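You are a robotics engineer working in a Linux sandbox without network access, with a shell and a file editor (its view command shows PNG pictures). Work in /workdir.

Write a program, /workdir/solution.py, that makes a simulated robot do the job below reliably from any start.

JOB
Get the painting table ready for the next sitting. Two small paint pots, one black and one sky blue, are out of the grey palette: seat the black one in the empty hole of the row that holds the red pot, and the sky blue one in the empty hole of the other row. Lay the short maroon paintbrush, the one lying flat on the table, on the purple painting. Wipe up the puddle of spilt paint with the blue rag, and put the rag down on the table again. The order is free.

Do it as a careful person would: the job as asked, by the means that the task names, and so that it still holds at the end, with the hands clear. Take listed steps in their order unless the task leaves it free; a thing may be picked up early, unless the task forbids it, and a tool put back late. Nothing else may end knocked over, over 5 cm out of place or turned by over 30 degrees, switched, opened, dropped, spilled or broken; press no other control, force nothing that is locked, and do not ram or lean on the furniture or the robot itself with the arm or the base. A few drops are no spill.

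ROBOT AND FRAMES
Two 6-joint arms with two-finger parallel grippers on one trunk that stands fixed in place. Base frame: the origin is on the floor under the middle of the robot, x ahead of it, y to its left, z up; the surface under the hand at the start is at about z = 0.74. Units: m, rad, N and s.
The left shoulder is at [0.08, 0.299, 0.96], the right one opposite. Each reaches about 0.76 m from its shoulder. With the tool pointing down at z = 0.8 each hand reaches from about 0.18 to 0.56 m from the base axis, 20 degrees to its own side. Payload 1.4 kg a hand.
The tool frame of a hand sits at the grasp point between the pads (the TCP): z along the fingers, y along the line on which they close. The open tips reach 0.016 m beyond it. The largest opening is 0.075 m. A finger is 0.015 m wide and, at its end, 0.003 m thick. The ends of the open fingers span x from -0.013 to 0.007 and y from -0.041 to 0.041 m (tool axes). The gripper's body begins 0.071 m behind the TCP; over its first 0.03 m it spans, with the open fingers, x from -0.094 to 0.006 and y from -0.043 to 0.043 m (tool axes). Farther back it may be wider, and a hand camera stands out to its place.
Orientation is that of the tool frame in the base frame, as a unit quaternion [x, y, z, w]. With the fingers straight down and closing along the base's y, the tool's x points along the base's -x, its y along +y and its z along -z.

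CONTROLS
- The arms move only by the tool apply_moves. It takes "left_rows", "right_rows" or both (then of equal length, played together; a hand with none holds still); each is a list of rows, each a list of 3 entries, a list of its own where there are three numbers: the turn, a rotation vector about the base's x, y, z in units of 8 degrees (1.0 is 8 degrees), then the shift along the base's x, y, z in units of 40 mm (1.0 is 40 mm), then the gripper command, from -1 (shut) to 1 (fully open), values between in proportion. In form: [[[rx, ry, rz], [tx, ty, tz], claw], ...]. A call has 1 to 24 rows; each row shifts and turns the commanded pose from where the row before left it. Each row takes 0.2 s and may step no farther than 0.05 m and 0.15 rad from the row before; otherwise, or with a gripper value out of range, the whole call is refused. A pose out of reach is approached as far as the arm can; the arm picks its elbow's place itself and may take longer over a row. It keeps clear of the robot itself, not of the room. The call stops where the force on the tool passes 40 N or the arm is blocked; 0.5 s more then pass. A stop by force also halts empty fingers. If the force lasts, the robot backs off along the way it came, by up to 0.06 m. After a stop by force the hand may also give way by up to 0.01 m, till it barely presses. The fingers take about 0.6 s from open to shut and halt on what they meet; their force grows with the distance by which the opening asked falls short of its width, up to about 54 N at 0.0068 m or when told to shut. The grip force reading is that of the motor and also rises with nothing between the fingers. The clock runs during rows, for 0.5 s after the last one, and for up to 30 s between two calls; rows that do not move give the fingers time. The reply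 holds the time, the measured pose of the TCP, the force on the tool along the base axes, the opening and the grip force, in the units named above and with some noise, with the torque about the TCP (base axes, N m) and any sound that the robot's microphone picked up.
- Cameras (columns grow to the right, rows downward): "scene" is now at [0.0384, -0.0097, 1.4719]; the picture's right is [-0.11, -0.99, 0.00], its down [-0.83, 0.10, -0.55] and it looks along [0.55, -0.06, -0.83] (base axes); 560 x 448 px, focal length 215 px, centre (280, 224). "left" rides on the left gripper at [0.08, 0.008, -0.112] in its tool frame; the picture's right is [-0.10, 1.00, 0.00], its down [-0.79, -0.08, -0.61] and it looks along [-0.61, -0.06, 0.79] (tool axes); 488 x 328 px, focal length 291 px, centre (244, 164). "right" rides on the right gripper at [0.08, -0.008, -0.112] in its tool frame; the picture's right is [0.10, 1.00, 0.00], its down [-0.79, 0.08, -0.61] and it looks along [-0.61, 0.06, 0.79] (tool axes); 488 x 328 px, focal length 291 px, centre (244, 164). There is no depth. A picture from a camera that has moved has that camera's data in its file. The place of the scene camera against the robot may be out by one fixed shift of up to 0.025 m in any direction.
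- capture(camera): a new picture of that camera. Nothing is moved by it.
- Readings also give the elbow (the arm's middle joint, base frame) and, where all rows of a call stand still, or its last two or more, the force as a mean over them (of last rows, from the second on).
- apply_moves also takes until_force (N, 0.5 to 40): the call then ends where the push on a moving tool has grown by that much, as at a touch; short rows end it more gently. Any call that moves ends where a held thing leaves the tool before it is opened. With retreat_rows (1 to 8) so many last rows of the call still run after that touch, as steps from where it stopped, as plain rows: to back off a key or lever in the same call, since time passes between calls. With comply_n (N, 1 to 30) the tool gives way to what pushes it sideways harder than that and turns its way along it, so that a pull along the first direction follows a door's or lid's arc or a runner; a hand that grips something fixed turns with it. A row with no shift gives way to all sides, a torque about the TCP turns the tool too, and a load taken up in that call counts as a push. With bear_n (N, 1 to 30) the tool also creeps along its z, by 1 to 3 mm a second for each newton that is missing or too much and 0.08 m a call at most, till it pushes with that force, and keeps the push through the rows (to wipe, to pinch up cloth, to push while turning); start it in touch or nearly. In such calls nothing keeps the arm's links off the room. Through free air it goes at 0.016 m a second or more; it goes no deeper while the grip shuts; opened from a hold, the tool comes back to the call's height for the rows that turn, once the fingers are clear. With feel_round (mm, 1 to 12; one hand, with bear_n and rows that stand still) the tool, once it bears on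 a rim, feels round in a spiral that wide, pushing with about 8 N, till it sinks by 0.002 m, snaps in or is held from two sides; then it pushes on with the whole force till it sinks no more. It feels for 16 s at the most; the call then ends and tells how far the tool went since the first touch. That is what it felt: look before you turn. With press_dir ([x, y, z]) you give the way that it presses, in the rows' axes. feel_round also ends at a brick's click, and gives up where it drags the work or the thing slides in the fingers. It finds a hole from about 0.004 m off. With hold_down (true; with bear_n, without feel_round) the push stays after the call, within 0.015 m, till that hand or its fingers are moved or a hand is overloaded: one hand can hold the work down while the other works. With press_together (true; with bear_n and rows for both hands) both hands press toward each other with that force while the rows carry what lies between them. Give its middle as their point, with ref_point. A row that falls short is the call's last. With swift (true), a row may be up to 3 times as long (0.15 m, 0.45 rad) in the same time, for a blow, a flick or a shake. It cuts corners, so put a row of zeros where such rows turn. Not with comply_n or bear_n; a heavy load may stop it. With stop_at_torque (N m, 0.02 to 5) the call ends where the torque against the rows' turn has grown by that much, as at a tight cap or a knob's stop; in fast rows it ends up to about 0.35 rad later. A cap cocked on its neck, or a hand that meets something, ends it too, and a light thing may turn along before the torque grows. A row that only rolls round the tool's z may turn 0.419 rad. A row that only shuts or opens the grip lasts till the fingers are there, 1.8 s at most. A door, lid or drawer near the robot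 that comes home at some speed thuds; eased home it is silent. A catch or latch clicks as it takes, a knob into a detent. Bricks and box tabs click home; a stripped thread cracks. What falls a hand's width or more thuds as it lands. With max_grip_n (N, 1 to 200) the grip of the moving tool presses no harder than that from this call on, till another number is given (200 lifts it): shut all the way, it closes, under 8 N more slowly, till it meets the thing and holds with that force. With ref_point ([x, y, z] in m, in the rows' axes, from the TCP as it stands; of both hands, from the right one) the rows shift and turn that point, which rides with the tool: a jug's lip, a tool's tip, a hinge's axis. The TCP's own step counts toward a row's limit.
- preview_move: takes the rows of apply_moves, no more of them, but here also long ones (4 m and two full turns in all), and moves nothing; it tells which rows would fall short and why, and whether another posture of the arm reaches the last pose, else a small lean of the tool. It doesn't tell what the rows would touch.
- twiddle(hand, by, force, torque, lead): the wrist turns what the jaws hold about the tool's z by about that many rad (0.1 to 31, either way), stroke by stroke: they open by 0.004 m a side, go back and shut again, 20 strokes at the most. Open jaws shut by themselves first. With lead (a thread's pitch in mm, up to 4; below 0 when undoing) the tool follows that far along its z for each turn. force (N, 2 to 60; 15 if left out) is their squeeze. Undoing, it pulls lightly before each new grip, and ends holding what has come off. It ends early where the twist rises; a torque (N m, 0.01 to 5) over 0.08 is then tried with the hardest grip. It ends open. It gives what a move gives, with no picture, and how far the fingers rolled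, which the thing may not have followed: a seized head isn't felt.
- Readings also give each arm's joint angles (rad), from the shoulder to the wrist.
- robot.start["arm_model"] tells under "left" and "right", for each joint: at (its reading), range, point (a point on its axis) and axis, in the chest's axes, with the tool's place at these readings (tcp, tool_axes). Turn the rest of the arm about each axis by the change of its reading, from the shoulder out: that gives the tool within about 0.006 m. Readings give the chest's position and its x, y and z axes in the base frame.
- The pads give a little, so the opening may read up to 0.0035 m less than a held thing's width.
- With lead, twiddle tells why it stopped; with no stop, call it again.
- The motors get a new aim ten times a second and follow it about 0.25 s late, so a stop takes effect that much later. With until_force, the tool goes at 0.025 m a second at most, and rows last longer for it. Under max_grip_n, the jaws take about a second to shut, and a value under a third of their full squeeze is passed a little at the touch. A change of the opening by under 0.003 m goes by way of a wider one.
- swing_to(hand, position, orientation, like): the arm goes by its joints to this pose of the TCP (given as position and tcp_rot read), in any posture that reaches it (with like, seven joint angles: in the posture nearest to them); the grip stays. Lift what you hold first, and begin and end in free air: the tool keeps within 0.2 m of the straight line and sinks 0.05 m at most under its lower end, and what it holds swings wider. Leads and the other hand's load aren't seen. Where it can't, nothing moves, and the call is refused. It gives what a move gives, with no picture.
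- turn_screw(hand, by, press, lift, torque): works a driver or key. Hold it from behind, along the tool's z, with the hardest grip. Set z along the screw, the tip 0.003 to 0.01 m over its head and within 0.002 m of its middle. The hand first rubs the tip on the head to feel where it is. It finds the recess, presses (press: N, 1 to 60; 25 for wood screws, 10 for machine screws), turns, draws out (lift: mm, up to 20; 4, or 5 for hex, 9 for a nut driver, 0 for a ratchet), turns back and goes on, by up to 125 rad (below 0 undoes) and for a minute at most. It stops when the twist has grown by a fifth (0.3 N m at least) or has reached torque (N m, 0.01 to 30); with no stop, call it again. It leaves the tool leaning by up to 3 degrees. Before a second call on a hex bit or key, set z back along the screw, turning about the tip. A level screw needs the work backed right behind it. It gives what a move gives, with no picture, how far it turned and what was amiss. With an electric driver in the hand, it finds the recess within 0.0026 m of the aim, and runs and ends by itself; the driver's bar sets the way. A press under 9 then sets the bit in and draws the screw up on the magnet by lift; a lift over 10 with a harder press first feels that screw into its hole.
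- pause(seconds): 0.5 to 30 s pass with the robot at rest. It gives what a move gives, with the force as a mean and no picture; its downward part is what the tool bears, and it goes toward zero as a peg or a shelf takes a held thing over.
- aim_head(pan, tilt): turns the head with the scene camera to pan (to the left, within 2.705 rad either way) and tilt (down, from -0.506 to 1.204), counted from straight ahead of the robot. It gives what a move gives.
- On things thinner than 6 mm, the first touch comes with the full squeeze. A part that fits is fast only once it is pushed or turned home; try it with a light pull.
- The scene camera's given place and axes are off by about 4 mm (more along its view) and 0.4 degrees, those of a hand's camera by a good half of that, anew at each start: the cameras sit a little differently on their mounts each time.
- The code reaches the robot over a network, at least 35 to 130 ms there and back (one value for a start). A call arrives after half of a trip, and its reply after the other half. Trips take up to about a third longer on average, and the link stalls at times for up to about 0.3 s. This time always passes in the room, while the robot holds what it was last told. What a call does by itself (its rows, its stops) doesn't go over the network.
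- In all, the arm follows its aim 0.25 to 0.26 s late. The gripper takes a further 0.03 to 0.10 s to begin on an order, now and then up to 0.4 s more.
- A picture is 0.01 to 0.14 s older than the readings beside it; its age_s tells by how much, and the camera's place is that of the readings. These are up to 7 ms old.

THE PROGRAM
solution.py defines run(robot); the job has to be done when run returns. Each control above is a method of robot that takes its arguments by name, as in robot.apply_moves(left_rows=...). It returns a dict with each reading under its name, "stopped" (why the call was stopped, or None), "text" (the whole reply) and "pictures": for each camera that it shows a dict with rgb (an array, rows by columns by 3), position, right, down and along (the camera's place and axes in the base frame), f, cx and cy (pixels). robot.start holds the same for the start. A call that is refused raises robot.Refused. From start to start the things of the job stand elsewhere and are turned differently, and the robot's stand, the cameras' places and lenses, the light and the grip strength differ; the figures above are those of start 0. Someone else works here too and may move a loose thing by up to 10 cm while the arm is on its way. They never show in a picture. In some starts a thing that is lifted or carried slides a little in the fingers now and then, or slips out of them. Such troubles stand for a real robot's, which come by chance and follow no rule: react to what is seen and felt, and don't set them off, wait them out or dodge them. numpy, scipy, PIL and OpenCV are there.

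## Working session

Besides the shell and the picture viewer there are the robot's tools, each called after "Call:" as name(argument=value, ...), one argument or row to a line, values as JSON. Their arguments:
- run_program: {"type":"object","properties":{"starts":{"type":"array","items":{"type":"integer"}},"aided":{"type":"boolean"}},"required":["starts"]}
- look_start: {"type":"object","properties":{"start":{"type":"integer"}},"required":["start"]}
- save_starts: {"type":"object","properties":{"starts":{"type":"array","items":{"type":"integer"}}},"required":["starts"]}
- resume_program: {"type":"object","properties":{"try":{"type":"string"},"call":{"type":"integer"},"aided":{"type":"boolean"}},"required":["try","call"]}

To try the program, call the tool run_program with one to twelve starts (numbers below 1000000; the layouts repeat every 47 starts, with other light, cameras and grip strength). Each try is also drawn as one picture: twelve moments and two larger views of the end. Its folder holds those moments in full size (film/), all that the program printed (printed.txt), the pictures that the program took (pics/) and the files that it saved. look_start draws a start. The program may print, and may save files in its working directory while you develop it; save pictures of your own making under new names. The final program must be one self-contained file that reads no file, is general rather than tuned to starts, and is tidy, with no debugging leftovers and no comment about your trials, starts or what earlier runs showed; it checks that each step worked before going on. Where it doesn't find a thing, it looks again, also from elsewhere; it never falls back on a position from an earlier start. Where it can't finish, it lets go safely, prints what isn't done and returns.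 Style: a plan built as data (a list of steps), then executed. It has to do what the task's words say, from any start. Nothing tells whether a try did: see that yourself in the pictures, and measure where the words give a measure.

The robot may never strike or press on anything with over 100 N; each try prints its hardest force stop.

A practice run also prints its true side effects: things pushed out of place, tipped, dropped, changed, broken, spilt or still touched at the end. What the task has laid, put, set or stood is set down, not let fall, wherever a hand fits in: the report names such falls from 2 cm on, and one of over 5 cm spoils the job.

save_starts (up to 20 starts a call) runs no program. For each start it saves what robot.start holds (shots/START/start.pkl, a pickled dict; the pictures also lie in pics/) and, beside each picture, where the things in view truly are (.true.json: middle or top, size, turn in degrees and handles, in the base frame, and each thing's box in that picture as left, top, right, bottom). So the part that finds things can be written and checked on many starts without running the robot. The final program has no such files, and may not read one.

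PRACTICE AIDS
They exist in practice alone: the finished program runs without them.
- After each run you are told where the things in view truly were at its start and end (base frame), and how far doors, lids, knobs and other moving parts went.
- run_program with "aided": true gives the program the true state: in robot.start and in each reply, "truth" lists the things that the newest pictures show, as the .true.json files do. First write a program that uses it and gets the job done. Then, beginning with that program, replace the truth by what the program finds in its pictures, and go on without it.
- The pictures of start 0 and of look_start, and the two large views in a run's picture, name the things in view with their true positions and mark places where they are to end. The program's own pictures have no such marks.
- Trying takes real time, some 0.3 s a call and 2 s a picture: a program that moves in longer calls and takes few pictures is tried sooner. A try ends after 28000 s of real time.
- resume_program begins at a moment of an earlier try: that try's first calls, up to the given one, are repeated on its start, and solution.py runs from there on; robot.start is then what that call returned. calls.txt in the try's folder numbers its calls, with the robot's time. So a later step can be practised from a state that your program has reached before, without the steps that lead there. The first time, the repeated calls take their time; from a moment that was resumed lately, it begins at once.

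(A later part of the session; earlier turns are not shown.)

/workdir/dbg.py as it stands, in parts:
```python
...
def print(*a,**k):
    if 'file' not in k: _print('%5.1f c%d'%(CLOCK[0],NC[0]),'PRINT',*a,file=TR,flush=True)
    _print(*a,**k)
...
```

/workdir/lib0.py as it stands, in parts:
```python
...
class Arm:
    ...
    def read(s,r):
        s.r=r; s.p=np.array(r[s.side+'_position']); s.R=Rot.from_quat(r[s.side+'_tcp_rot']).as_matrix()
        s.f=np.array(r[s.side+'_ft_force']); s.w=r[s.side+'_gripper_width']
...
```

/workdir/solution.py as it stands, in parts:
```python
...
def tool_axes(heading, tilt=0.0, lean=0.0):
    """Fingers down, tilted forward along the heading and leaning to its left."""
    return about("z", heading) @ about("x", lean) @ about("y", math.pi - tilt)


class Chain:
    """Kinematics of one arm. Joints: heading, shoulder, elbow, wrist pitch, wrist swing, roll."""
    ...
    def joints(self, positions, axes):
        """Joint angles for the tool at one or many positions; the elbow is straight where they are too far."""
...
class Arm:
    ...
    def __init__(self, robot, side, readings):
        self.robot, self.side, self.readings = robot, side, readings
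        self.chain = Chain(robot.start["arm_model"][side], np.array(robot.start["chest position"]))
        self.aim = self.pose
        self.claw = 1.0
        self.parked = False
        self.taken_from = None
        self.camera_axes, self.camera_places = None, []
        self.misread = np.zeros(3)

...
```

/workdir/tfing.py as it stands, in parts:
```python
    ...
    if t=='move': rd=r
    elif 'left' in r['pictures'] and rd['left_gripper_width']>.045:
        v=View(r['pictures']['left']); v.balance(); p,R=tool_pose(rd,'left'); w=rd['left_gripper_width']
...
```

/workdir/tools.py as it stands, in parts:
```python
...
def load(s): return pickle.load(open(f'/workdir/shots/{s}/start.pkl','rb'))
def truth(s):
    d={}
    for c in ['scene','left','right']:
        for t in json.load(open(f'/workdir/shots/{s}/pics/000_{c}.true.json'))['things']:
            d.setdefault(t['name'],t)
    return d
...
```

```bash
cd /workdir && grep -n "" runs/020_start110/trace.txt | cut -c1-200 | tail -42; sed -n 146,160p runs/020_start182/calls.txt | cut -c1-250
```

```text
53:172.9 c96  p25 brush [245.3 -314.3 744.5] h2.78 L200 0.43 [262.2 -320.7 744.5] h2.78 L150
54:174.4 c98  p26 brush [245.2 -314.5 744.5] h2.78 L200 0.42 [255.1 -318.3 744.5] h2.78 L132
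55:179.1 c103 touch [248.7 -315.8 754.9] err [-1.3 0.9 2.3] lag [-2.1 0.5 7.2] f 6.4
56:182.5 c105 grip right 0.000 -> 0.0067 42.4 [247.7 -315.1 757.6]
57:190.0 c109 settle [481.3 -491.1 766.9] err [2.2 -1.3 3.3] lag [4.1 0.8 6.3]
58:194.0 c114 touch [481.3 -491.1 758.9] err [0.8 -1.2 2.2] lag [5.3 -1.5 12.2] f 4.0
59:196.6 c116 grip right 0.022 -> 0.0221 0.0 [482.0 -492.1 762.3]
60:206.7 c123 laid? True [482.9 -502.2 744.5] h0.84 L200 0.44 [74.4 74.7]
61:206.7 c123 PLAN pinch left 0.64 [673.8 21.2 757.0] h-0.38 t0.85 l0.00
62:206.7 c123 PLAN pinch right 0.82 [656.2 16.2 757.0] h0.48 t0.85 l0.00
63:206.7 c123 PLAN wipe 0.32 h-0.42 t0.40 l0.00 1664 [520.9 95.2 744.5]
64:206.7 c123 PLAN wipe 0.64 h0.71 t0.80 l0.00 1664 [520.9 95.2 744.5]
65:221.1 c127 settle [673.8 21.2 777.0] err [0.7 0.9 3.3] lag [0.8 -2.2 11.2]
66:227.5 c135 touch [673.8 21.2 757.0] err [5.9 -2.5 5.6] lag [8.6 -4.9 17.5] f 2.2
67:229.8 c136 grip left 0.000 -> 0.0083 30.5 [681.0 18.1 763.2]
68:229.8 c136 PLAN wipe 0.32 h-0.42 t0.40 l0.00 1664 [520.9 95.2 744.5]
69:244.4 c146 touch [520.2 95.0 757.0] err [2.8 -2.2 7.2] lag [7.8 -7.2 16.2] f 5.8
70:277.4 c153 stroke 109 [520.2 37.9 758.7] err [0.2 -2.4 8.0] w 0.0082 f 1.7
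71:283.0 c157 settle [679.7 18.7 770.6] err [0.2 0.1 3.2] lag [-2.0 -1.8 6.1]
72:288.8 c164 touch [679.7 18.7 762.6] err [6.0 -1.8 0.7] lag [9.1 -6.7 16.6] f 2.9
73:291.4 c166 grip left 0.052 -> 0.0523 0.1 [685.3 16.1 766.3]
74:298.9 c172 grip left 0.004 -> 0.0037 0.1 [409.9 143.7 924.7]
75:298.9 c173  p29 paint left 339
76:306.4 c177 laid? True [482.9 -502.1 744.5] h0.84 L200 0.44 [74.4 74.7]
77:306.4 c177 PLAN pinch left 1.02 [646.2 28.7 757.0] h-0.37 t0.76 l0.00
78:306.4 c177 PLAN pinch right 1.31 [648.7 28.7 757.0] h0.47 t0.85 l0.00
79:306.4 c177 PLAN wipe 0.16 h-0.65 t0.20 l0.00 339 [445.9 5.3 740.0]
80:306.4 c177 PLAN wipe 0.20 h0.70 t0.20 l0.00 339 [445.9 5.3 740.0]
81:319.8 c181 settle [646.2 28.7 777.0] err [1.3 -0.5 2.9] lag [0.0 -3.4 9.6]
82:327.0 c190 touch [646.2 28.7 757.0] err [3.0 -1.1 6.0] lag [7.1 -4.4 19.7] f 1.7
83:329.7 c191 grip left 0.000 -> 0.0043 50.9 [650.4 27.0 762.3]
84:329.7 c191 PLAN wipe 0.16 h-0.65 t0.20 l0.00 339 [445.9 5.3 740.0]
85:345.6 c201 touch [433.7 13.4 757.0] err [2.0 -1.6 6.7] lag [7.0 -3.7 15.7] f 5.7
86:365.0 c206 stroke 80 [469.5 -1.4 758.5] err [0.9 -3.4 7.5] w 0.0044 f 0.3
87:370.8 c210 settle [649.3 27.6 771.0] err [3.0 0.3 3.8] lag [-2.2 -4.2 7.0]
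88:377.3 c218 touch [649.3 27.6 763.0] err [8.3 -2.1 3.9] lag [11.1 -9.3 23.1] f 2.5
89:379.7 c220 grip left 0.052 -> 0.0518 0.1 [655.6 31.9 768.6]
90:387.2 c226 grip left 0.004 -> 0.0036 0.0 [410.9 143.3 924.9]
91:387.2 c227  p32 paint left 80
92:394.5 c231 laid? True [482.9 -502.2 744.5] h0.84 L200 0.44 [74.4 74.7]
93:394.5 c231 laid? True [482.9 -502.2 744.5] h0.84 L200 0.44 [74.4 74.7]
94:394.5 c231 PRINT The painting table is ready.
146 268.6 s apply_moves
147 274.0 s apply_moves
148 278.4 s apply_moves
149 279.6 s apply_moves
150 280.4 s apply_moves
151 283.5 s apply_moves
152 284.9 s apply_moves
153 285.7 s apply_moves
154 286.9 s apply_moves
155 288.3 s apply_moves
156 289.1 s apply_moves
157 289.9 s apply_moves
158 291.5 s apply_moves
159 295.3 s apply_moves
160 297.7 s apply_moves
```

```bash
cd /workdir && cat dbg.py | head -40; python - <<'E'
import pickle
L=pickle.load(open('runs/020_start182/log.pkl','rb'))
for i in list(range(119,131))+list(range(144,153)):
    k,r=L[i][0],L[i][-1]
    if 'left_position' in r: print(i,k,r['clock'],r['left_position'],r['left_ft_force'],r['left_joint angles'],r['text'].split('head pan')[1][22:300].replace('\n',' | '))
E
```

```text
# ---- debugging wrapper
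import pickle, os, time, traceback
np.set_printoptions(suppress=True,linewidth=200)
LOG=[]; TR=open('trace.txt','w'); CLOCK=[0]; NP=[0]; NC=[0]
def note(*a): print('%5.1f c%d'%(CLOCK[0],NC[0]),*a,file=TR,flush=True)
def mm(v): return '['+' '.join('%.1f'%x for x in np.asarray(v)*1e3)+']'
def dg(v): return '['+' '.join('%.1f'%x for x in np.degrees(v))+']'
class Spy:
    def __init__(s,robot): s.robot=robot; s.start=robot.start; s.Refused=robot.Refused
    def __getattr__(s,name):
        f=getattr(s.robot,name)
        def call(**kw):
            r=f(**kw); d=dict(r); NC[0]+=1; CLOCK[0]=d.get('clock',CLOCK[0])
            if name=='capture': NP[0]+=1
            if d.get('stopped'): note('STOPPED',d['stopped'])
            if 'sound' in d or 'thud' in d['text']: note('SOUND',d.get('sound') or d['text'][-150:])
            if name!='preview_move': LOG.append(('shot' if name=='capture' else 'move',d))
            return r
        return call
def dump(): pickle.dump(LOG,open('log.pkl','wb'))
def thing(r,name):
    for t in r['truth']:
        if t['name']==name: return t
def overlay(view,pixels,tag,col=(0,255,0)):
    if not hasattr(view,'im'): view.im=[cv2.resize(view.rgb.astype(np.uint8),None,fx=2,fy=2,interpolation=cv2.INTER_CUBIC),NP[0]-1]
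    for x in np.clip(pixels,-999,9999): cv2.circle(view.im[0],tuple((x*2-.5).round().astype(int).tolist()),1,col,-1)
    cv2.imwrite('ov_%03d.jpg'%view.im[1],view.im[0][::-1,::-1,::-1] if view.rgb.shape[0]<400 else view.im[0][...,::-1])
def wrap_fn(name,after,owner=None):
    f=getattr(owner,name) if owner else globals()[name]
    def g(*a,**k):
        r=f(*a,**k); after(r,*a,**k); return r
    if owner: setattr(owner,name,g)
    else: globals()[name]=g
def _pal(r,view,palette,pivot,start,reach):
    note(' p%d palette'%(NP[0]-1),None if r is None else dg(r[:3])+mm(r[3:]),'%d %d'%view.info)
    overlay(view,np.zeros((0,2)) if r is None else palette_outline(view.corrected(r,pivot),palette)[0],'')
def _pot(r,view,paint,guesses,spread,floor):
    note(' p%d pot'%(NP[0]-1),None if r is None else mm(r[0])+dg(r[1][:2,2]),'%d %d'%view.info,'guess',mm(guesses[0][:3]))
    overlay(view,pot_outline(view,*(r or (guesses[0][:3],np.eye(3))),floor)[0][::2],'',(255,0,0) if r is None else (255,255,0))
119 move 219.2 [0.6999, 0.0758, 0.8285] [-15.4, 6.3, 1.1] [0.339, 1.243, 0.0, 0.689, 0.326, 1.583, 0.012] 
120 move 220.6 [0.6957, 0.074, 0.7817] [-11.0, 4.2, 3.0] [0.346, 1.293, 0.0, 0.77, 0.202, 1.59, 0.012] 
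121 move 221.4 [0.6997, 0.0723, 0.7813] [-9.2, 3.7, 3.4] [0.346, 1.311, 0.0, 0.744, 0.195, 1.59, 0.012] 
122 move 222.2 [0.7027, 0.0711, 0.7816] [7.5, -1.9, 2.7] [0.346, 1.318, 0.0, 0.74, 0.178, 1.592, 0.012] 
123 move 223.0 [0.7045, 0.0707, 0.7815] [9.7, -2.6, 2.2] [0.346, 1.314, 0.0, 0.759, 0.145, 1.592, 0.012] 
124 move 223.8 [0.7054, 0.0703, 0.7812] [9.2, -2.1, 2.8] [0.346, 1.311, 0.0, 0.773, 0.124, 1.59, 0.012] 
125 move 224.6 [0.7059, 0.0705, 0.781] [4.4, -1.1, 3.6] [0.346, 1.307, 0.0, 0.787, 0.106, 1.59, 0.012] 
126 move 225.5 [0.7069, 0.0707, 0.7809] [8.0, -3.6, 3.0] [0.344, 1.306, 0.0, 0.796, 0.087, 1.59, 0.012] 
127 move 226.3 [0.7071, 0.0707, 0.7807] [8.0, -2.7, 3.2] [0.344, 1.302, 0.0, 0.813, 0.07, 1.59, 0.012] 
128 move 232.3 [0.7067, 0.0721, 0.7805] [-0.6, -0.2, 2.9] [0.344, 1.295, 0.0, 0.831, 0.056, 1.592, 0.014] 
129 move 234.0 [0.6842, 0.079, 0.797] [-1.8, 0.8, -3.0] [0.344, 1.227, 0.0, 0.813, 0.269, 1.59, 0.014] 
130 move 234.9 [0.686, 0.0783, 0.8179] [12.8, -4.4, -2.8] [0.344, 1.204, 0.0, 0.782, 0.318, 1.59, 0.014] 
144 move 278.4 [0.5211, 0.0915, 0.7727] [-6.4, 4.2, 3.2] [0.433, 0.824, 0.0, 1.559, 0.246, 1.621, 0.091] 
145 move 279.6 [0.515, 0.0931, 0.8038] [-0.1, 0.3, -2.2] [0.435, 0.763, 0.0, 1.515, 0.382, 1.621, 0.093] 
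146 move 280.4 [0.5145, 0.0933, 0.8116] [-0.2, 0.7, -2.2] [0.436, 0.75, 0.0, 1.504, 0.41, 1.621, 0.094] 
147 move 283.5 [0.7102, 0.0669, 0.8318] [-5.6, 1.9, 2.1] [0.347, 1.414, 0.0, 0.332, 0.511, 1.588, 0.017] 
148 move 284.9 [0.7308, 0.0616, 0.8575] [-11.0, 3.3, 11.5] [0.342, 1.325, 0.0, 0.511, 0.272, 1.581, 0.017] 
149 move 285.7 [0.7206, 0.0652, 0.8246] [-12.9, 4.0, 6.3] [0.342, 1.351, 0.0, 0.538, 0.293, 1.581, 0.017] 
150 move 286.9 [0.7076, 0.0692, 0.7968] [1.5, -1.0, -0.7] [0.344, 1.351, 0.0, 0.604, 0.29, 1.581, 0.017] tops so far: 1, the hardest at 40 N | stopped in row 2 (left hand): the force on the tool passed its limit at 40 N (the readings are from after the stop); the commanded pose is now the measured one
151 move 288.3 [0.7027, 0.0707, 0.7858] [12.2, -5.2, -1.7] [0.344, 1.372, 0.0, 0.585, 0.323, 1.581, 0.017] tops so far: 1, the hardest at 40 N
152 move 289.1 [0.7038, 0.0708, 0.8065] [1.6, -1.0, -3.3] [0.344, 1.333, 0.0, 0.588, 0.347, 1.581, 0.017] tops so far: 1, the hardest at 40 N
```

```bash
cd /workdir && ls runs/020_start182/film runs/020_start182/pics | head -70; grep -n "HAND_BODY\|HAND_CAMERA" src/a_geom.py | head -3; sed -n 1,45p src/a_geom.py; cat resume.py
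```

```text
runs/020_start182/film:
00_0s.png
01_29s.png
02_52s.png
03_87s.png
04_108s.png
05_138s.png
06_173s.png
07_205s.png
08_263s.png
09_332s.png
10_417s.png
11_480s.png

runs/020_start182/pics:
000_left.json
000_left.png
000_right.json
000_right.png
000_scene.json
000_scene.png
007_scene.json
007_scene.png
012_right.json
012_right.png
018_scene.json
018_scene.png
025_right.json
025_right.png
028_right.json
028_right.png
032_right.json
032_right.png
037_right.json
037_right.png
039_right.json
039_right.png
043_right.json
043_right.png
046_right.json
046_right.png
050_right.json
050_right.png
056_right.json
056_right.png
063_scene.json
063_scene.png
070_right.json
070_right.png
074_right.json
074_right.png
078_right.json
078_right.png
082_right.json
082_right.png
085_right.json
085_right.png
088_right.json
088_right.png
092_right.json
092_right.png
095_right.json
095_right.png
101_right.json
101_right.png
107_scene.json
107_scene.png
113_right.json
113_right.png
116_right.json
27:HAND_CAMERA = np.array([0.08, 0.0, -0.112])
28:HAND_BODY = np.array([(0.094, y, -0.12) for y in (-0.02, 0.02)] + [(0.075, 0, -0.095), (0.04, 0, -0.15)]
140:        body = np.asarray(positions)[..., None, :] + HAND_BODY @ axes.T
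"""Gets the painting table ready: seats two pots, lays the brush on the painting, wipes up the spill."""
import copy
import itertools
import math
import re
from dataclasses import dataclass, replace
from functools import cached_property

import cv2
import numpy as np
from scipy import ndimage
from scipy.optimize import minimize
from scipy.spatial.transform import Rotation

# Sizes of the things (m); heights are above the table.
TABLE_Z = 0.74
POT_RIM, POT_WALL, POT_FOOT, POT_HEIGHT = 0.019, 0.0182, 0.0144, 0.0135
CELL_PITCH, HOLE_RADIUS = 0.042, 0.0185
PALETTE_SIZE, PALETTE_TOP, SEATED_RIM = (0.256, 0.089), 0.015, 0.0185
BRUSH_LENGTH, BRUSH_THICKNESS = 0.2, 0.009
PAINTING_SIZE, PAINTING_TOP = (0.349, 0.283), 0.004

# The robot: places in the tool frame, and the plate that carries both arms in the base frame.
MAX_OPENING = 0.075
FINGER_END = np.array([(-16.0, 0, 1.7), (-4.4, 0, 14.5), (5.8, 0, 14.5), (6.5, 2.4, 14.8), (6.3, 5.6, -2.0)]) / 1000
FINGER_ROOT = np.array([(9, 22, -45), (9, 25, -65), (-45, 0, -35), (9, 0, -70)]) / 1000
HAND_CAMERA = np.array([0.08, 0.0, -0.112])
HAND_BODY = np.array([(0.094, y, -0.12) for y in (-0.02, 0.02)] + [(0.075, 0, -0.095), (0.04, 0, -0.15)]
                     + [(x, y, -0.075) for x in (0.006, -0.094) for y in (-0.05, 0.05)]
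                     + [(-0.044 + x, y, -0.17) for x in (-0.035, 0.035) for y in (-0.035, 0.035)])
PLATE_LOW, PLATE_HIGH = np.array([-0.08, -0.42, 0.87]), np.array([0.15, 0.42, 0.9])

UP = np.array([0.0, 0.0, 1.0])


class Trouble(Exception):
    """A step did not come out as planned."""


# ---------------------------------------------------------------- geometry

def turn(vector):
    return Rotation.from_rotvec(vector).as_matrix()


# resume support: state from an earlier run's log
import sys; sys.path.insert(0,'/workdir'); import tools
_init=Job.__init__
def _job(self,robot):
    st=tools.load(int(RUN.split('start')[1].split('_')[0])%47); s0=dict(robot.start); robot.start={**st,**s0}
    _init(self,robot); self.camera_shift=np.array(SHIFT)/1e3; self.cameras_matched=True
    P=[x for x in tools.pics('/workdir/runs/'+RUN) if x[1]=='scene']; keep=dict(self.readings); self.readings.update(P[1][3])
    sv=Survey(self,scene_view(P[1][2],self.camera_shift,self.arms)); sv.palette; self.puddle=self.spill=sv.puddle; self.seated=set(SEATED); self.readings.update(keep)
    for a in self.arms: a.parked=True
Job.__init__=_job
```

View /workdir/runs/020_start182/film.png

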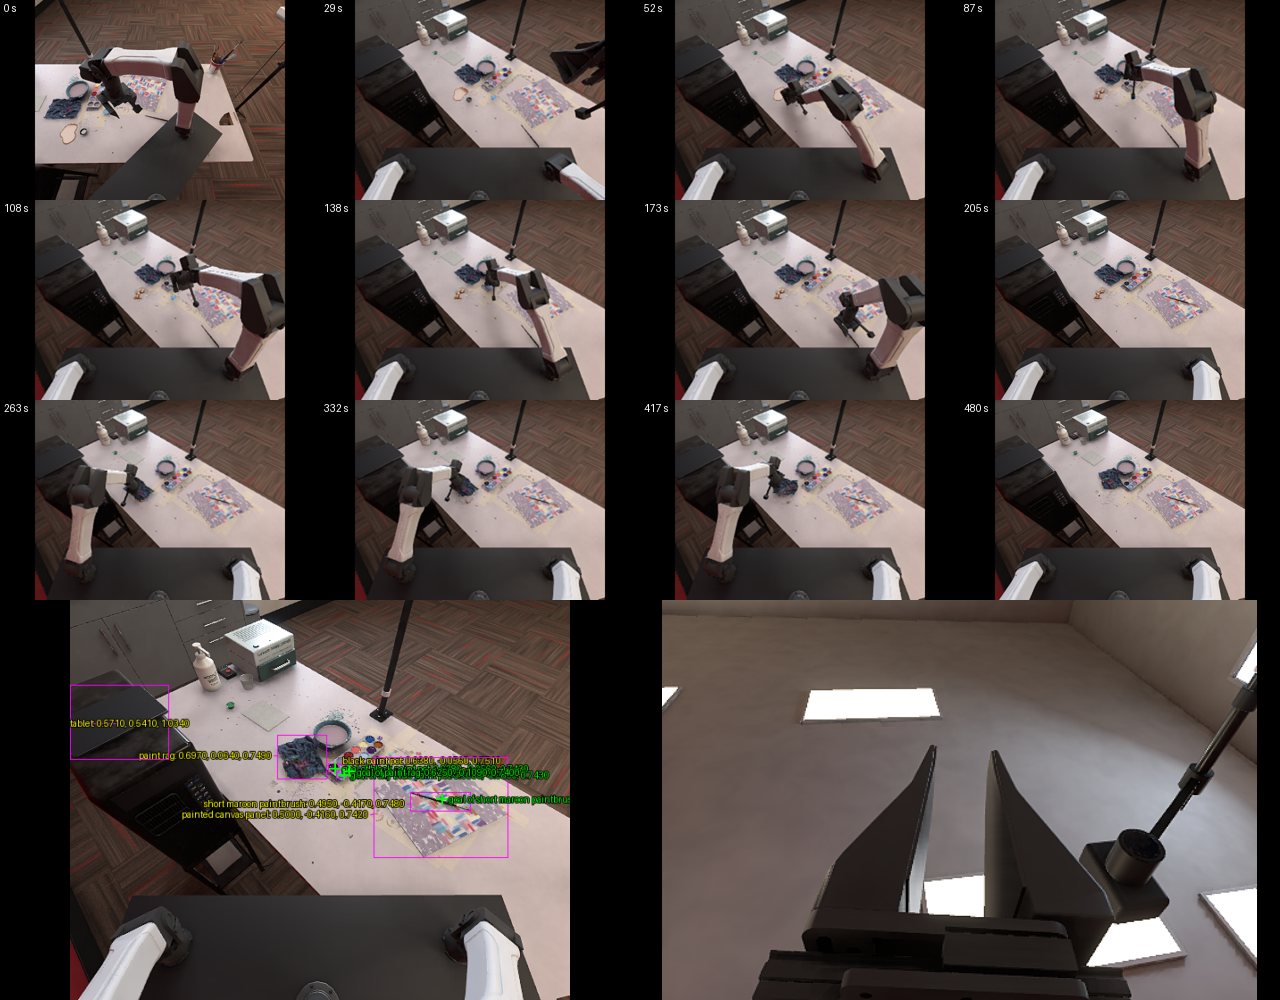

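```bash
cd /workdir && python - <<'E'
import pickle, numpy as np, sys
sys.argv=['x']
import tools
from solution import *
st=tools.load(182%47)
ch=Chain(st['arm_model']['left'],np.array(st['chest position']))
np.set_printoptions(precision=3,suppress=True)
ax=tool_axes(-0.32,0.855)
print(ch.base,ch.upper,ch.fore,ch.neck,ch.hand)
for z in (.8205,.81,.80,.7885,.777,.757,.745):
    print(z,ch.joints(np.array([.7067,.0721,z]),ax), ch.joints(np.array([.7032,.0757,z]),ax))
L=pickle.load(open('runs/020_start182/log.pkl','rb'))
for i in list(range(146,156))+list(range(186,200)):
    k,r=L[i][0],L[i][-1]
    if 'left_position' in r: print(i,k,r['clock'],r['left_position'],r['left_ft_force'],r['left_torque'],r['left_joint angles'],r['left_gripper_width'],r['text'].split('head pan')[1][22:200].replace('\n',' | '))
E
git status 2>/dev/null | head -1; ls runs/020_start182; head -c 600 runs/020_start182/calls.txt
```

```text
[0.06 0.3  0.96] 0.2639868367930492 0.25220329101738537 0.07396034589837665 [ 0.044 -0.     0.166]
0.8205 [-0.342  1.428  0.089  0.77  -0.017 -0.015] [-0.338  1.334  0.278  0.674 -0.014 -0.012]
0.81 [-0.342  1.418  0.15   0.719 -0.017 -0.015] [-0.338  1.342  0.304  0.641 -0.014 -0.012]
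0.8 [-0.342  1.422  0.182  0.683 -0.017 -0.015] [-0.338  1.353  0.321  0.612 -0.014 -0.012]
0.7885 [-0.342  1.433  0.205  0.649 -0.017 -0.015] [-0.338  1.369  0.335  0.583 -0.014 -0.012]
0.777 [-0.342  1.45   0.216  0.621 -0.017 -0.015] [-0.338  1.388  0.342  0.556 -0.014 -0.012]
0.757 [-0.342  1.49   0.213  0.583 -0.017 -0.015] [-0.338  1.429  0.34   0.518 -0.014 -0.012]
0.745 [-0.342  1.522  0.197  0.568 -0.017 -0.015] [-0.338  1.457  0.33   0.5   -0.014 -0.012]
146 move 280.4 [0.5145, 0.0933, 0.8116] [-0.2, 0.7, -2.2] [-0.04, -0.07, -0.01] [0.436, 0.75, 0.0, 1.504, 0.41, 1.621, 0.094] 0.0069 
147 move 283.5 [0.7102, 0.0669, 0.8318] [-5.6, 1.9, 2.1] [-0.11, -0.04, -0.11] [0.347, 1.414, 0.0, 0.332, 0.511, 1.588, 0.017] 0.0068 
148 move 284.9 [0.7308, 0.0616, 0.8575] [-11.0, 3.3, 11.5] [0.14, 0.43, -0.01] [0.342, 1.325, 0.0, 0.511, 0.272, 1.581, 0.017] 0.0068 
149 move 285.7 [0.7206, 0.0652, 0.8246] [-12.9, 4.0, 6.3] [0.03, 0.12, 0.05] [0.342, 1.351, 0.0, 0.538, 0.293, 1.581, 0.017] 0.0068 
150 move 286.9 [0.7076, 0.0692, 0.7968] [1.5, -1.0, -0.7] [-0.02, -0.06, -0.04] [0.344, 1.351, 0.0, 0.604, 0.29, 1.581, 0.017] 0.0068 tops so far: 1, the hardest at 40 N | stopped in row 2 (left hand): the force on the tool passed its limit at 40 N (the readings are from after the stop); the commanded pose is now
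151 move 288.3 [0.7027, 0.0707, 0.7858] [12.2, -5.2, -1.7] [0.02, 0.13, 0.02] [0.344, 1.372, 0.0, 0.585, 0.323, 1.581, 0.017] 0.0246 tops so far: 1, the hardest at 40 N
152 move 289.1 [0.7038, 0.0708, 0.8065] [1.6, -1.0, -3.3] [-0.01, -0.08, 0.02] [0.344, 1.333, 0.0, 0.588, 0.347, 1.581, 0.017] 0.0246 tops so far: 1, the hardest at 40 N
153 move 289.9 [0.7019, 0.0716, 0.8175] [-20.5, 6.9, -2.2] [-0.04, -0.09, 0.0] [0.344, 1.307, 0.0, 0.593, 0.37, 1.581, 0.017] 0.0246 tops so far: 1, the hardest at 40 N
154 move 291.5 [0.6153, 0.1011, 0.88] [10.1, -4.2, -1.0] [0.07, 0.09, 0.04] [0.346, 0.745, 0.0, 1.401, 0.14, 1.585, 0.019] 0.0246 tops so far: 1, the hardest at 40 N
155 move 295.3 [0.2948, 0.2182, 1.287] [1.4, 2.4, 2.9] [-0.07, -0.1, -0.06] [0.337, -0.792, 0.0, 1.801, 0.543, 1.573, -0.002] 0.0246 tops so far: 1, the hardest at 40 N
186 move 369.1 [0.5191, 0.0912, 0.7729] [-6.8, 5.2, 2.5] [-0.01, 0.0, -0.13] [0.435, 0.822, 0.0, 1.557, 0.257, 1.62, 0.093] 0.0065 tops so far: 1, the hardest at 40 N
187 move 370.3 [0.5153, 0.0924, 0.8062] [0.0, 0.8, -2.7] [-0.06, -0.09, -0.09] [0.435, 0.763, 0.0, 1.506, 0.394, 1.618, 0.093] 0.0065 tops so far: 1, the hardest at 40 N
188 move 371.1 [0.5141, 0.0933, 0.8094] [1.1, 0.1, -3.2] [-0.04, -0.05, -0.06] [0.435, 0.754, 0.0, 1.504, 0.408, 1.618, 0.093] 0.0065 tops so far: 1, the hardest at 40 N
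189 move 373.9 [0.706, 0.0668, 0.8331] [-10.5, 3.5, 1.3] [-0.09, -0.08, 0.02] [0.351, 1.365, 0.0, 0.417, 0.483, 1.592, 0.021] 0.0065 tops so far: 1, the hardest at 40 N
190 move 375.3 [0.7218, 0.0631, 0.8347] [-5.5, 2.1, 8.1] [0.07, 0.32, 0.06] [0.347, 1.326, 0.0, 0.559, 0.276, 1.588, 0.019] 0.0065 tops so far: 1, the hardest at 40 N
191 move 376.1 [0.7143, 0.0661, 0.8106] [-14.1, 4.9, 5.0] [-0.01, -0.01, 0.02] [0.346, 1.349, 0.0, 0.576, 0.284, 1.587, 0.019] 0.0065 tops so far: 1, the hardest at 40 N
192 move 377.1 [0.6927, 0.0735, 0.7834] [-16.8, 5.3, -1.7] [-0.08, 0.0, 0.0] [0.347, 1.354, 0.0, 0.6, 0.374, 1.588, 0.021] 0.0065 tops so far: 1, the hardest at 40 N
193 move 378.5 [0.693, 0.0738, 0.7834] [-15.5, 4.2, -0.2] [0.0, 0.02, 0.03] [0.346, 1.356, 0.0, 0.597, 0.375, 1.587, 0.021] 0.0246 tops so far: 1, the hardest at 40 N
194 move 379.6 [0.6903, 0.074, 0.7828] [11.2, -3.2, -2.7] [0.0, 0.01, 0.03] [0.347, 1.347, 0.0, 0.613, 0.377, 1.587, 0.021] 0.0246 tops so far: 2, the hardest at 40 N | stopped in row 2 (left hand): the force on the tool passed its limit at 40 N (the readings are from after the stop); the commanded pose is now
195 move 381.0 [0.691, 0.0735, 0.7826] [7.1, -2.4, -1.3] [0.0, 0.02, 0.0] [0.347, 1.347, 0.0, 0.614, 0.368, 1.587, 0.021] 0.0365 tops so far: 2, the hardest at 40 N
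196 move 382.0 [0.6856, 0.0757, 0.8029] [3.6, -0.7, -3.8] [-0.03, -0.07, 0.02] [0.347, 1.309, 0.0, 0.597, 0.452, 1.587, 0.021] 0.0365 tops so far: 2, the hardest at 40 N
197 move 383.1 [0.6773, 0.0785, 0.8017] [9.8, -3.7, -2.7] [0.06, 0.08, 0.0] [0.347, 1.302, 0.0, 0.593, 0.503, 1.587, 0.023] 0.0365 tops so far: 3, the hardest at 40 N | stopped in row 1 (left hand): the force on the tool passed its limit at 40 N (the readings are from after the stop); the commanded pose is now
198 move 384.7 [0.5997, 0.1053, 0.8889] [10.3, -5.3, 1.1] [0.04, 0.11, 0.03] [0.349, 0.754, 0.0, 1.278, 0.382, 1.588, 0.024] 0.0365 tops so far: 3, the hardest at 40 N
199 move 388.3 [0.2985, 0.2162, 1.2983] [-0.1, -2.1, 4.8] [0.02, -0.03, 0.14] [0.356, -0.775, 0.0, 1.784, 0.511, 1.595, -0.005] 0.0365 tops so far: 3, the hardest at 40 N
calls.txt
film
film.png
left_029.png
log.pkl
ov_001.jpg
ov_003.jpg
ov_004.jpg
ov_005.jpg
ov_006.jpg
ov_007.jpg
ov_008.jpg
ov_009.jpg
ov_010.jpg
ov_011.jpg
ov_013.jpg
ov_014.jpg
ov_015.jpg
ov_016.jpg
ov_017.jpg
ov_018.jpg
ov_019.jpg
ov_020.jpg
ov_021.jpg
ov_023.jpg
ov_024.jpg
pics
printed.txt
solution.py
trace.txt
1 3.9 s apply_moves
2 4.9 s apply_moves
3 8.8 s apply_moves
4 11.6 s apply_moves
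5 13.2 s aim_head
6 13.3 s capture
7 17.8 s apply_moves
8 21.1 s apply_moves
9 22.1 s apply_moves
10 22.2 s capture
11 26.1 s apply_moves
12 29.3 s apply_moves
13 31.7 s apply_moves
14 32.8 s aim_head
15 32.9 s capture
16 40.4 s preview_move
17 43.5 s apply_moves
18 46.7 s apply_moves
19 48.2 s apply_moves
20 48.3 s capture
21 49.4 s apply_moves
22 51.0 s apply_moves
23 51.1 s capture
24 52.5 s apply_moves
25 53.3 s apply_moves
26 53.4 s capture
27 56.2 s apply_moves
28 57.2 s apply_moves
29 58.0 s apply_moves
30 
```

```bash
cd /workdir && python - <<'E'
import pickle, glob, collections, re
seen=collections.Counter()
for f in sorted(glob.glob('runs/0*/log.pkl')):
    try: L=pickle.load(open(f,'rb'))
    except Exception as e: continue
    for i,x in enumerate(L):
        r=x[-1] if isinstance(x,tuple) else x
        if not isinstance(r,dict) or 'text' not in r: continue
        t=r['text'].split('head pan')[-1].split('\n')[1:]
        t=[l for l in t if l and not l.startswith('stops so far')]
        for l in t:
            k=re.sub(r'[-\d.]+','#',l)[:260]
            if seen[k]<2: print(f.split('/')[1],i,r.get('stopped') is not None,l[:300])
            seen[k]+=1
print(len(seen))
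E
```

```text
010_start0 162 True stopped in row 1 (left hand): the force on the tool passed its limit at 42 N (the readings are from after the stop); the commanded pose is now the measured one
019_start131 36 True stopped in row 14 (left hand): the held thing left the tool; the commanded pose is now the measured one
020_start182 150 True stopped in row 2 (left hand): the force on the tool passed its limit at 40 N (the readings are from after the stop); the commanded pose is now the measured one
2
```

```bash
cd /workdir && grep -n "short\|PRINT" runs/019_start136/trace.txt | cut -c1-200; grep -l "fell short" runs/*/printed.txt; python - <<'E'
import pickle,re
L=pickle.load(open('runs/019_start136/log.pkl','rb'))
T=open('runs/019_start136/trace.txt').read()
t=float(re.search(r'([\d.]+) c\d+ PRINT [^\n]*short',T)[1])
for i,x in enumerate(L):
    r=x[-1]
    if 'right_position' in r and t-8<r['clock']<t+30: print(i,r['clock'],r['right_position'],r['right_joint angles'],r['left_position'],r['right_gripper_width'])
E
```

```text
51:179.3 c102 PRINT lay the brush on the painting: the right arm was stopped: it fell short
61:236.5 c138 PRINT lay the brush on the painting: the right arm was stopped: it fell short
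71:292.8 c174 PRINT lay the brush on the painting: the right arm was stopped: it fell short
81:349.7 c210 PRINT lay the brush on the painting: the right arm was stopped: it fell short
91:404.8 c245 PRINT lay the brush on the painting: the right arm was stopped: it fell short
101:457.1 c281 PRINT lay the brush on the painting: the right arm was stopped: it fell short
123:581.3 c351 PRINT Not done: lay the brush on the painting
runs/019_start136/printed.txt
runs/020_start182/printed.txt
95 174.0 [0.231, -0.1299, 0.7552] [0.449, 0.75, 0.0, 2.014, 0.773, 1.243, 0.654] [0.2668, 0.4434, 1.2743] 0.0058
96 174.9 [0.2318, -0.1302, 0.788] [0.449, 0.649, 0.0, 2.012, 0.873, 1.246, 0.654] [0.2668, 0.4434, 1.2743] 0.0058
97 175.9 [0.2313, -0.1303, 0.7898] [0.449, 0.644, 0.0, 2.012, 0.88, 1.246, 0.653] [0.2668, 0.4433, 1.2743] 0.0058
98 179.3 [0.4035, -0.2029, 0.7961] [0.312, 1.178, 0.0, 0.923, 1.518, 1.623, -0.101] [0.2668, 0.4434, 1.2744] 0.0058
99 180.1 [0.4035, -0.2029, 0.7961] [0.312, 1.178, 0.0, 0.923, 1.518, 1.623, -0.101] [0.2668, 0.4434, 1.2744] 0.0058
100 183.1 [0.2304, -0.1337, 0.7866] [0.443, 0.668, 0.0, 2.0, 0.892, 1.251, 0.635] [0.2668, 0.4433, 1.2744] 0.0058
101 184.0 [0.232, -0.1292, 0.7667] [0.454, 0.721, 0.0, 2.002, 0.817, 1.246, 0.648] [0.2668, 0.4433, 1.2744] 0.0058
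102 184.8 [0.2321, -0.129, 0.7642] [0.454, 0.726, 0.0, 2.005, 0.805, 1.246, 0.646] [0.2668, 0.4434, 1.2744] 0.0058
103 185.6 [0.231, -0.1295, 0.7611] [0.454, 0.733, 0.0, 2.011, 0.794, 1.246, 0.648] [0.2668, 0.4434, 1.2744] 0.0058
104 186.3 [0.2308, -0.1298, 0.7583] [0.454, 0.742, 0.0, 2.011, 0.785, 1.246, 0.648] [0.2668, 0.4434, 1.2744] 0.0058
105 187.1 [0.2305, -0.1301, 0.7554] [0.454, 0.75, 0.0, 2.012, 0.775, 1.246, 0.648] [0.2668, 0.4434, 1.2744] 0.0058
106 187.8 [0.2303, -0.1302, 0.7551] [0.454, 0.752, 0.0, 2.012, 0.775, 1.246, 0.648] [0.2668, 0.4434, 1.2744] 0.0058
107 188.6 [0.2302, -0.1302, 0.7549] [0.454, 0.754, 0.0, 2.011, 0.777, 1.246, 0.648] [0.2668, 0.4434, 1.2744] 0.0058
108 189.4 [0.2296, -0.1296, 0.7548] [0.452, 0.757, 0.0, 2.011, 0.778, 1.239, 0.648] [0.2668, 0.4434, 1.2744] 0.0058
109 190.1 [0.2295, -0.1294, 0.7551] [0.454, 0.757, 0.0, 2.011, 0.778, 1.239, 0.648] [0.2668, 0.4434, 1.2744] 0.0058
110 191.5 [0.228, -0.1319, 0.755] [0.45, 0.757, 0.0, 2.012, 0.785, 1.246, 0.644] [0.2668, 0.4434, 1.2744] 0.0245
111 192.4 [0.2292, -0.1305, 0.7793] [0.452, 0.679, 0.0, 2.016, 0.85, 1.246, 0.644] [0.2668, 0.4434, 1.2744] 0.0247
112 193.8 [0.2269, -0.1324, 0.8828] [0.45, 0.424, 0.0, 1.92, 1.213, 1.246, 0.644] [0.2668, 0.4434, 1.2744] 0.0247
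113 198.4 [0.2874, -0.1901, 1.268] [0.44, -0.789, 0.0, 1.833, 0.567, 1.553, -0.002] [0.2669, 0.4433, 1.2744] 0.0247
114 201.0 [0.2689, -0.4415, 1.2716] [-0.59, -0.791, 0.0, 1.829, 0.557, 1.578, -0.007] [0.2669, 0.4434, 1.2744] 0.0247
115 202.1 [0.2687, -0.4418, 1.2717] [-0.592, -0.791, 0.0, 1.829, 0.557, 1.578, -0.007] [0.2669, 0.4434, 1.2744] 0.0247
```

```bash
cd /workdir && python - <<'E'
import re,glob,numpy as np
for f in sorted(glob.glob('runs/0*/trace.txt')):
    T=open(f).read().split('\n')
    out=[]
    for i,l in enumerate(T):
        m=re.search(r'pot \[([-\d. ]+)\].*guess \[([-\d. ]+)\]',l)
        if m:
            a,b=(np.array(x.split(),float) for x in m.groups())
            if np.linalg.norm((a-b)[:2])>22: out.append('pot %.0f'%np.linalg.norm((a-b)[:2]))
        if re.search(r'(pot|brush|palette) None',l): out.append(l[:40])
        if 'PRINT' in l and 'ready' not in l: out.append(l[l.index('PRINT')+6:][:90])
    if out and f>'runs/012': print(f.split('/')[1],out[:5])
E
grep -h -i "moved\|someone" runs/*/printed.txt | head; grep -n "def locate_pot\b" -A22 src/d_track.py; grep -n "def locate_brush" -A16 src/*.py
```

```text
014_start1 ["seat the black pot in the red pot's row: the left arm was stopped: None", "seat the black pot in the red pot's row: the left arm was stopped: None", "seat the black pot in the red pot's row: the left arm was stopped: None", '161.2 c85  p18 palette None 3 36 29', 'seat the sky blue pot in the other row: the palette is not where it was seen']
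014_start12 [' 50.6 c23  p4 pot None 1.09 96 36', "seat the black pot in the red pot's row: the pot is no longer where it was seen", '108.4 c62  p15 pot None 0.76 96 38', "seat the black pot in the red pot's row: the pot is not in its hole", "seat the black pot in the red pot's row: the pot is not in its hole"]
016_start12 ["seat the black pot in the red pot's row: the fingers missed the pot", "seat the black pot in the red pot's row: the fingers missed the pot", "seat the black pot in the red pot's row: the fingers do not get round the pot", "Not done: seat the black pot in the red pot's row"]
017_start142 ['pot 23', "seat the black pot in the red pot's row: the pot does not go into its hole", '271.1 c208  p40 pot None 104 30 guess [3', "seat the black pot in the red pot's row: the pot is no longer where it was seen", '392.1 c260  p50 pot None 104 27 guess [3']
019_start103 ['pot 32', "seat the sky blue pot in the other row: the hole is out of this grasp's reach", '176.2 c109  p26 palette None 184 110', 'seat the sky blue pot in the other row: the palette is not where it was seen', '224.1 c142  p32 palette None 174 97']
019_start131 ["seat the black pot in the red pot's row: the left arm was stopped: stopped in row 14 (left", '119.7 c66  p14 pot None 104 45 guess [67', "seat the black pot in the red pot's row: the pot is no longer where it was seen", 'pot 33', 'seat the sky blue pot in the other row: the fingers do not get round the pot']
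019_start135 ['wipe up the puddle and put the rag down: the rag is no longer where it was seen', 'wipe up the puddle and put the rag down: the rag is no longer where it was seen', 'wipe up the puddle and put the rag down: the rag is no longer where it was seen', 'wipe up the puddle and put the rag down: the rag is no longer where it was seen', 'wipe up the puddle and put the rag down: the rag is no longer where it was seen']
019_start136 ['lay the brush on the painting: the right arm was stopped: it fell short', 'lay the brush on the painting: the right arm was stopped: it fell short', 'lay the brush on the painting: the right arm was stopped: it fell short', 'lay the brush on the painting: the right arm was stopped: it fell short', 'lay the brush on the painting: the right arm was stopped: it fell short']
019_start137 ['wipe up the puddle and put the rag down: the rag is no longer where it was seen', 'wipe up the puddle and put the rag down: the rag is no longer where it was seen', 'wipe up the puddle and put the rag down: the rag is no longer where it was seen', 'wipe up the puddle and put the rag down: the rag is no longer where it was seen', 'wipe up the puddle and put the rag down: the rag is no longer where it was seen']
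020_start182 ['wipe up the puddle and put the rag down: the left arm was stopped: it fell short', 'letting go: the left arm was stopped: stopped in row 2 (left hand): the force on the tool ', 'wipe up the puddle and put the rag down: the left arm was stopped: it fell short', 'letting go: the left arm was stopped: it fell short', 'letting go: the left arm was stopped: stopped in row 2 (left hand): the force on the tool ']
Refused: row 2 steps farther than a row can; nothing moved
65:def locate_pot(view, paint, near, reach, floor=-math.inf):
66-    """The middle of the rim and the axes of a pot that stands within reach of a place, or None."""
67-    top = TopView(view, near, reach + 0.035, 0.0015, near[2] - TABLE_Z)
68-    _, rim = find_pot(top, paint, top.near(near, reach))
69-    rims = [near] + [rim + step * unit(flat(rim - view.origin)) for step in (-0.01, 0, 0.01, 0.02)]
70-    return fit_pot(view, paint, [np.r_[rim, 0, 0] for rim in rims], (0.01, 0.05), floor)
71-
72-
73-def locate_pot_at_hole(view, paint, seat):
74-    """The same for a pot that has been let go in a hole: seated, or else leaning in from the hole's edge."""
75-    askew = [np.r_[seat + 0.0055 * side + 0.007 * UP, lean * np.cross(side, UP)[:2]] for side in circle(6) for lean in (0, 0.25)]
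76-    return fit_pot(view, paint, [np.r_[seat, 0, 0]] + askew, (0.002, 0.08), TABLE_Z + PALETTE_TOP)
77-
78-
79-def locate_brush(view, brush, grip):
80-    """The brush moved sideways and turned onto the line that the view shows at the grip's place, or None."""
81-    top = TopView(view, grip, 0.13, 0.0015, brush.middle[2] - TABLE_Z)
82-    line = find_brush(top, top.seen, 0.15, brush.heading + np.arange(-0.24, 0.25, 0.03))
83-    view.info = (top.score, line)  # dbg
84-    if line is None or line.margin(grip) < -0.03 or abs((grip - line.middle) @ towards(line.heading)) > line.size[0] / 2:
85-        return None
86-    along = towards(line.heading)
87-    return Bar(line.middle + along * ((brush.middle - line.middle) @ along), line.heading, brush.size)
src/d_track.py:79:def locate_brush(view, brush, grip):
src/d_track.py-80-    """The brush moved sideways and turned onto the line that the view shows at the grip's place, or None."""
src/d_track.py-81-    top = TopView(view, grip, 0.13, 0.0015, brush.middle[2] - TABLE_Z)
src/d_track.py-82-    line = find_brush(top, top.seen, 0.15, brush.heading + np.arange(-0.24, 0.25, 0.03))
src/d_track.py-83-    view.info = (top.score, line)  # dbg
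src/d_track.py-84-    if line is None or line.margin(grip) < -0.03 or abs((grip - line.middle) @ towards(line.heading)) > line.size[0] / 2:
src/d_track.py-85-        return None
src/d_track.py-86-    along = towards(line.heading)
src/d_track.py-87-    return Bar(line.middle + along * ((brush.middle - line.middle) @ along), line.heading, brush.size)
```

```bash
cd /workdir && python - <<'E'
import re,glob,numpy as np
from tools import *
for f in sorted(glob.glob('runs/0*/trace.txt')):
    if f<'runs/013' or 'from' in f: continue
    n=int(f.split('start')[1].split('/')[0].split('_')[0]); T=truth(n%47); txt=open(f).read()
    P=[np.array(x.split(),float) for x in re.findall(r'PLAN pot \[([-\d. ]+)\]',txt)]
    B=re.findall(r'PLAN brush \[([-\d. ]+)\].*? on \[([-\d. ]+)\]',txt)
    d=lambda a,name: int(np.linalg.norm(np.array(a)[:2]-np.array(T[name].get('middle') or T[name]['top'])[:2]*1e3)) if name in T else -1
    print(f.split('/')[1],[min(d(p,'black paint pot'),d(p,'sky blue paint pot')) for p in P],[(d(np.array(a.split(),float),'short maroon paintbrush'),d(np.array(b.split(),float),'painted canvas panel')) for a,b in B[:2]], end=' | ')
E
```

```text
013_start2 [] [] | Traceback (most recent call last):
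  File "<stdin>", line 9, in <module>
  File "<stdin>", line 8, in <lambda>
KeyError: 'top'
```

```bash
cd /workdir && python - <<'E'
import re,glob,numpy as np
from tools import *
print(truth(3)['black paint pot'])
for f in sorted(glob.glob('runs/0*/trace.txt')):
    if f<'runs/014' or 'from' in f: continue
    n=int(f.split('start')[1].split('/')[0].split('_')[0]); T=truth(n%47); txt=open(f).read()
    P=[np.array(x.split(),float) for x in re.findall(r'PLAN pot \[([-\d. ]+)\]',txt)]
    B=re.findall(r'PLAN brush \[([-\d. ]+)\].*? on \[([-\d. ]+)\]',txt)
    def d(a,name):
        if name not in T: return 999
        t=T[name]; p=[t[k] for k in ('middle','top','center','centre','pos') if k in t][0]
        return int(np.linalg.norm(np.array(a)[:2]-np.array(p)[:2]*1e3))
    print(f.split('/')[1][2:],[min(d(p,'black paint pot'),d(p,'sky blue paint pot')) for p in P[:4]],[(d(np.array(a.split(),float),'short maroon paintbrush'),d(np.array(b.split(),float),'painted canvas panel')) for a,b in B[:1]], end=' | ')
E
```

```text
{'name': 'black paint pot', 'centre': [0.508, -0.049, 0.748], 'size': [0.038, 0.038, 0.015], 'yaw': 10.0, 'tilt': 0, 'foot_top_z': [0.74, 0.755], 'box': [147, 254, 160, 265]}
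4_start1 [2, 2, 2, 2] [(1, 4)] | 4_start12 [11, 11, 147, 6] [(28, 6)] | 6_start12 [147, 149, 154, 8] [(28, 6)] | 7_start106 [2, 6] [(23, 2)] | 7_start142 [18, 708, 708, 704] [(9, 6)] | 8_start112 [8, 6] [(5, 12)] | 8_start113 [5, 5] [(4, 3)] | 8_start145 [2, 0] [(10, 7)] | 8_start189 [0, 0, 119, 1] [(3, 3)] | 9_start101 [7, 5] [(5, 3)] | 9_start103 [1, 6, 6, 7] [(4, 7)] | 9_start104 [6, 5] [(8, 13)] | 9_start108 [4, 3] [(2, 11)] | 9_start123 [2, 4] [(3, 5)] | 9_start131 [16, 343, 136, 397] [(12, 12)] | 9_start135 [11, 14] [(9, 9)] | 9_start136 [8, 5] [(5, 5)] | 9_start137 [4, 2] [(4, 6)] | 9_start138 [3, 2] [(2, 5)] | 9_start139 [2, 5] [(2, 12)] | 9_start141 [6, 4] [(5, 10)] | 0_start110 [4, 4] [(7, 2)] | 0_start115 [2, 1] [(0, 5)] | 0_start121 [5, 5] [(4, 5)] | 0_start125 [1, 2] [(4, 56)] | 0_start127 [4, 3] [(5, 1)] | 0_start132 [2, 2] [(2, 6)] | 0_start150 [3, 8] [(6, 11)] | 0_start178 [2, 3] [(2, 9)] | 0_start182 [4, 6] [(6, 3)] | 0_start183 [7, 7] [(9, 14)] | 0_start184 [3, 4] [(4, 10)] | 0_start99 [6, 6] [(9, 4)] | 
```

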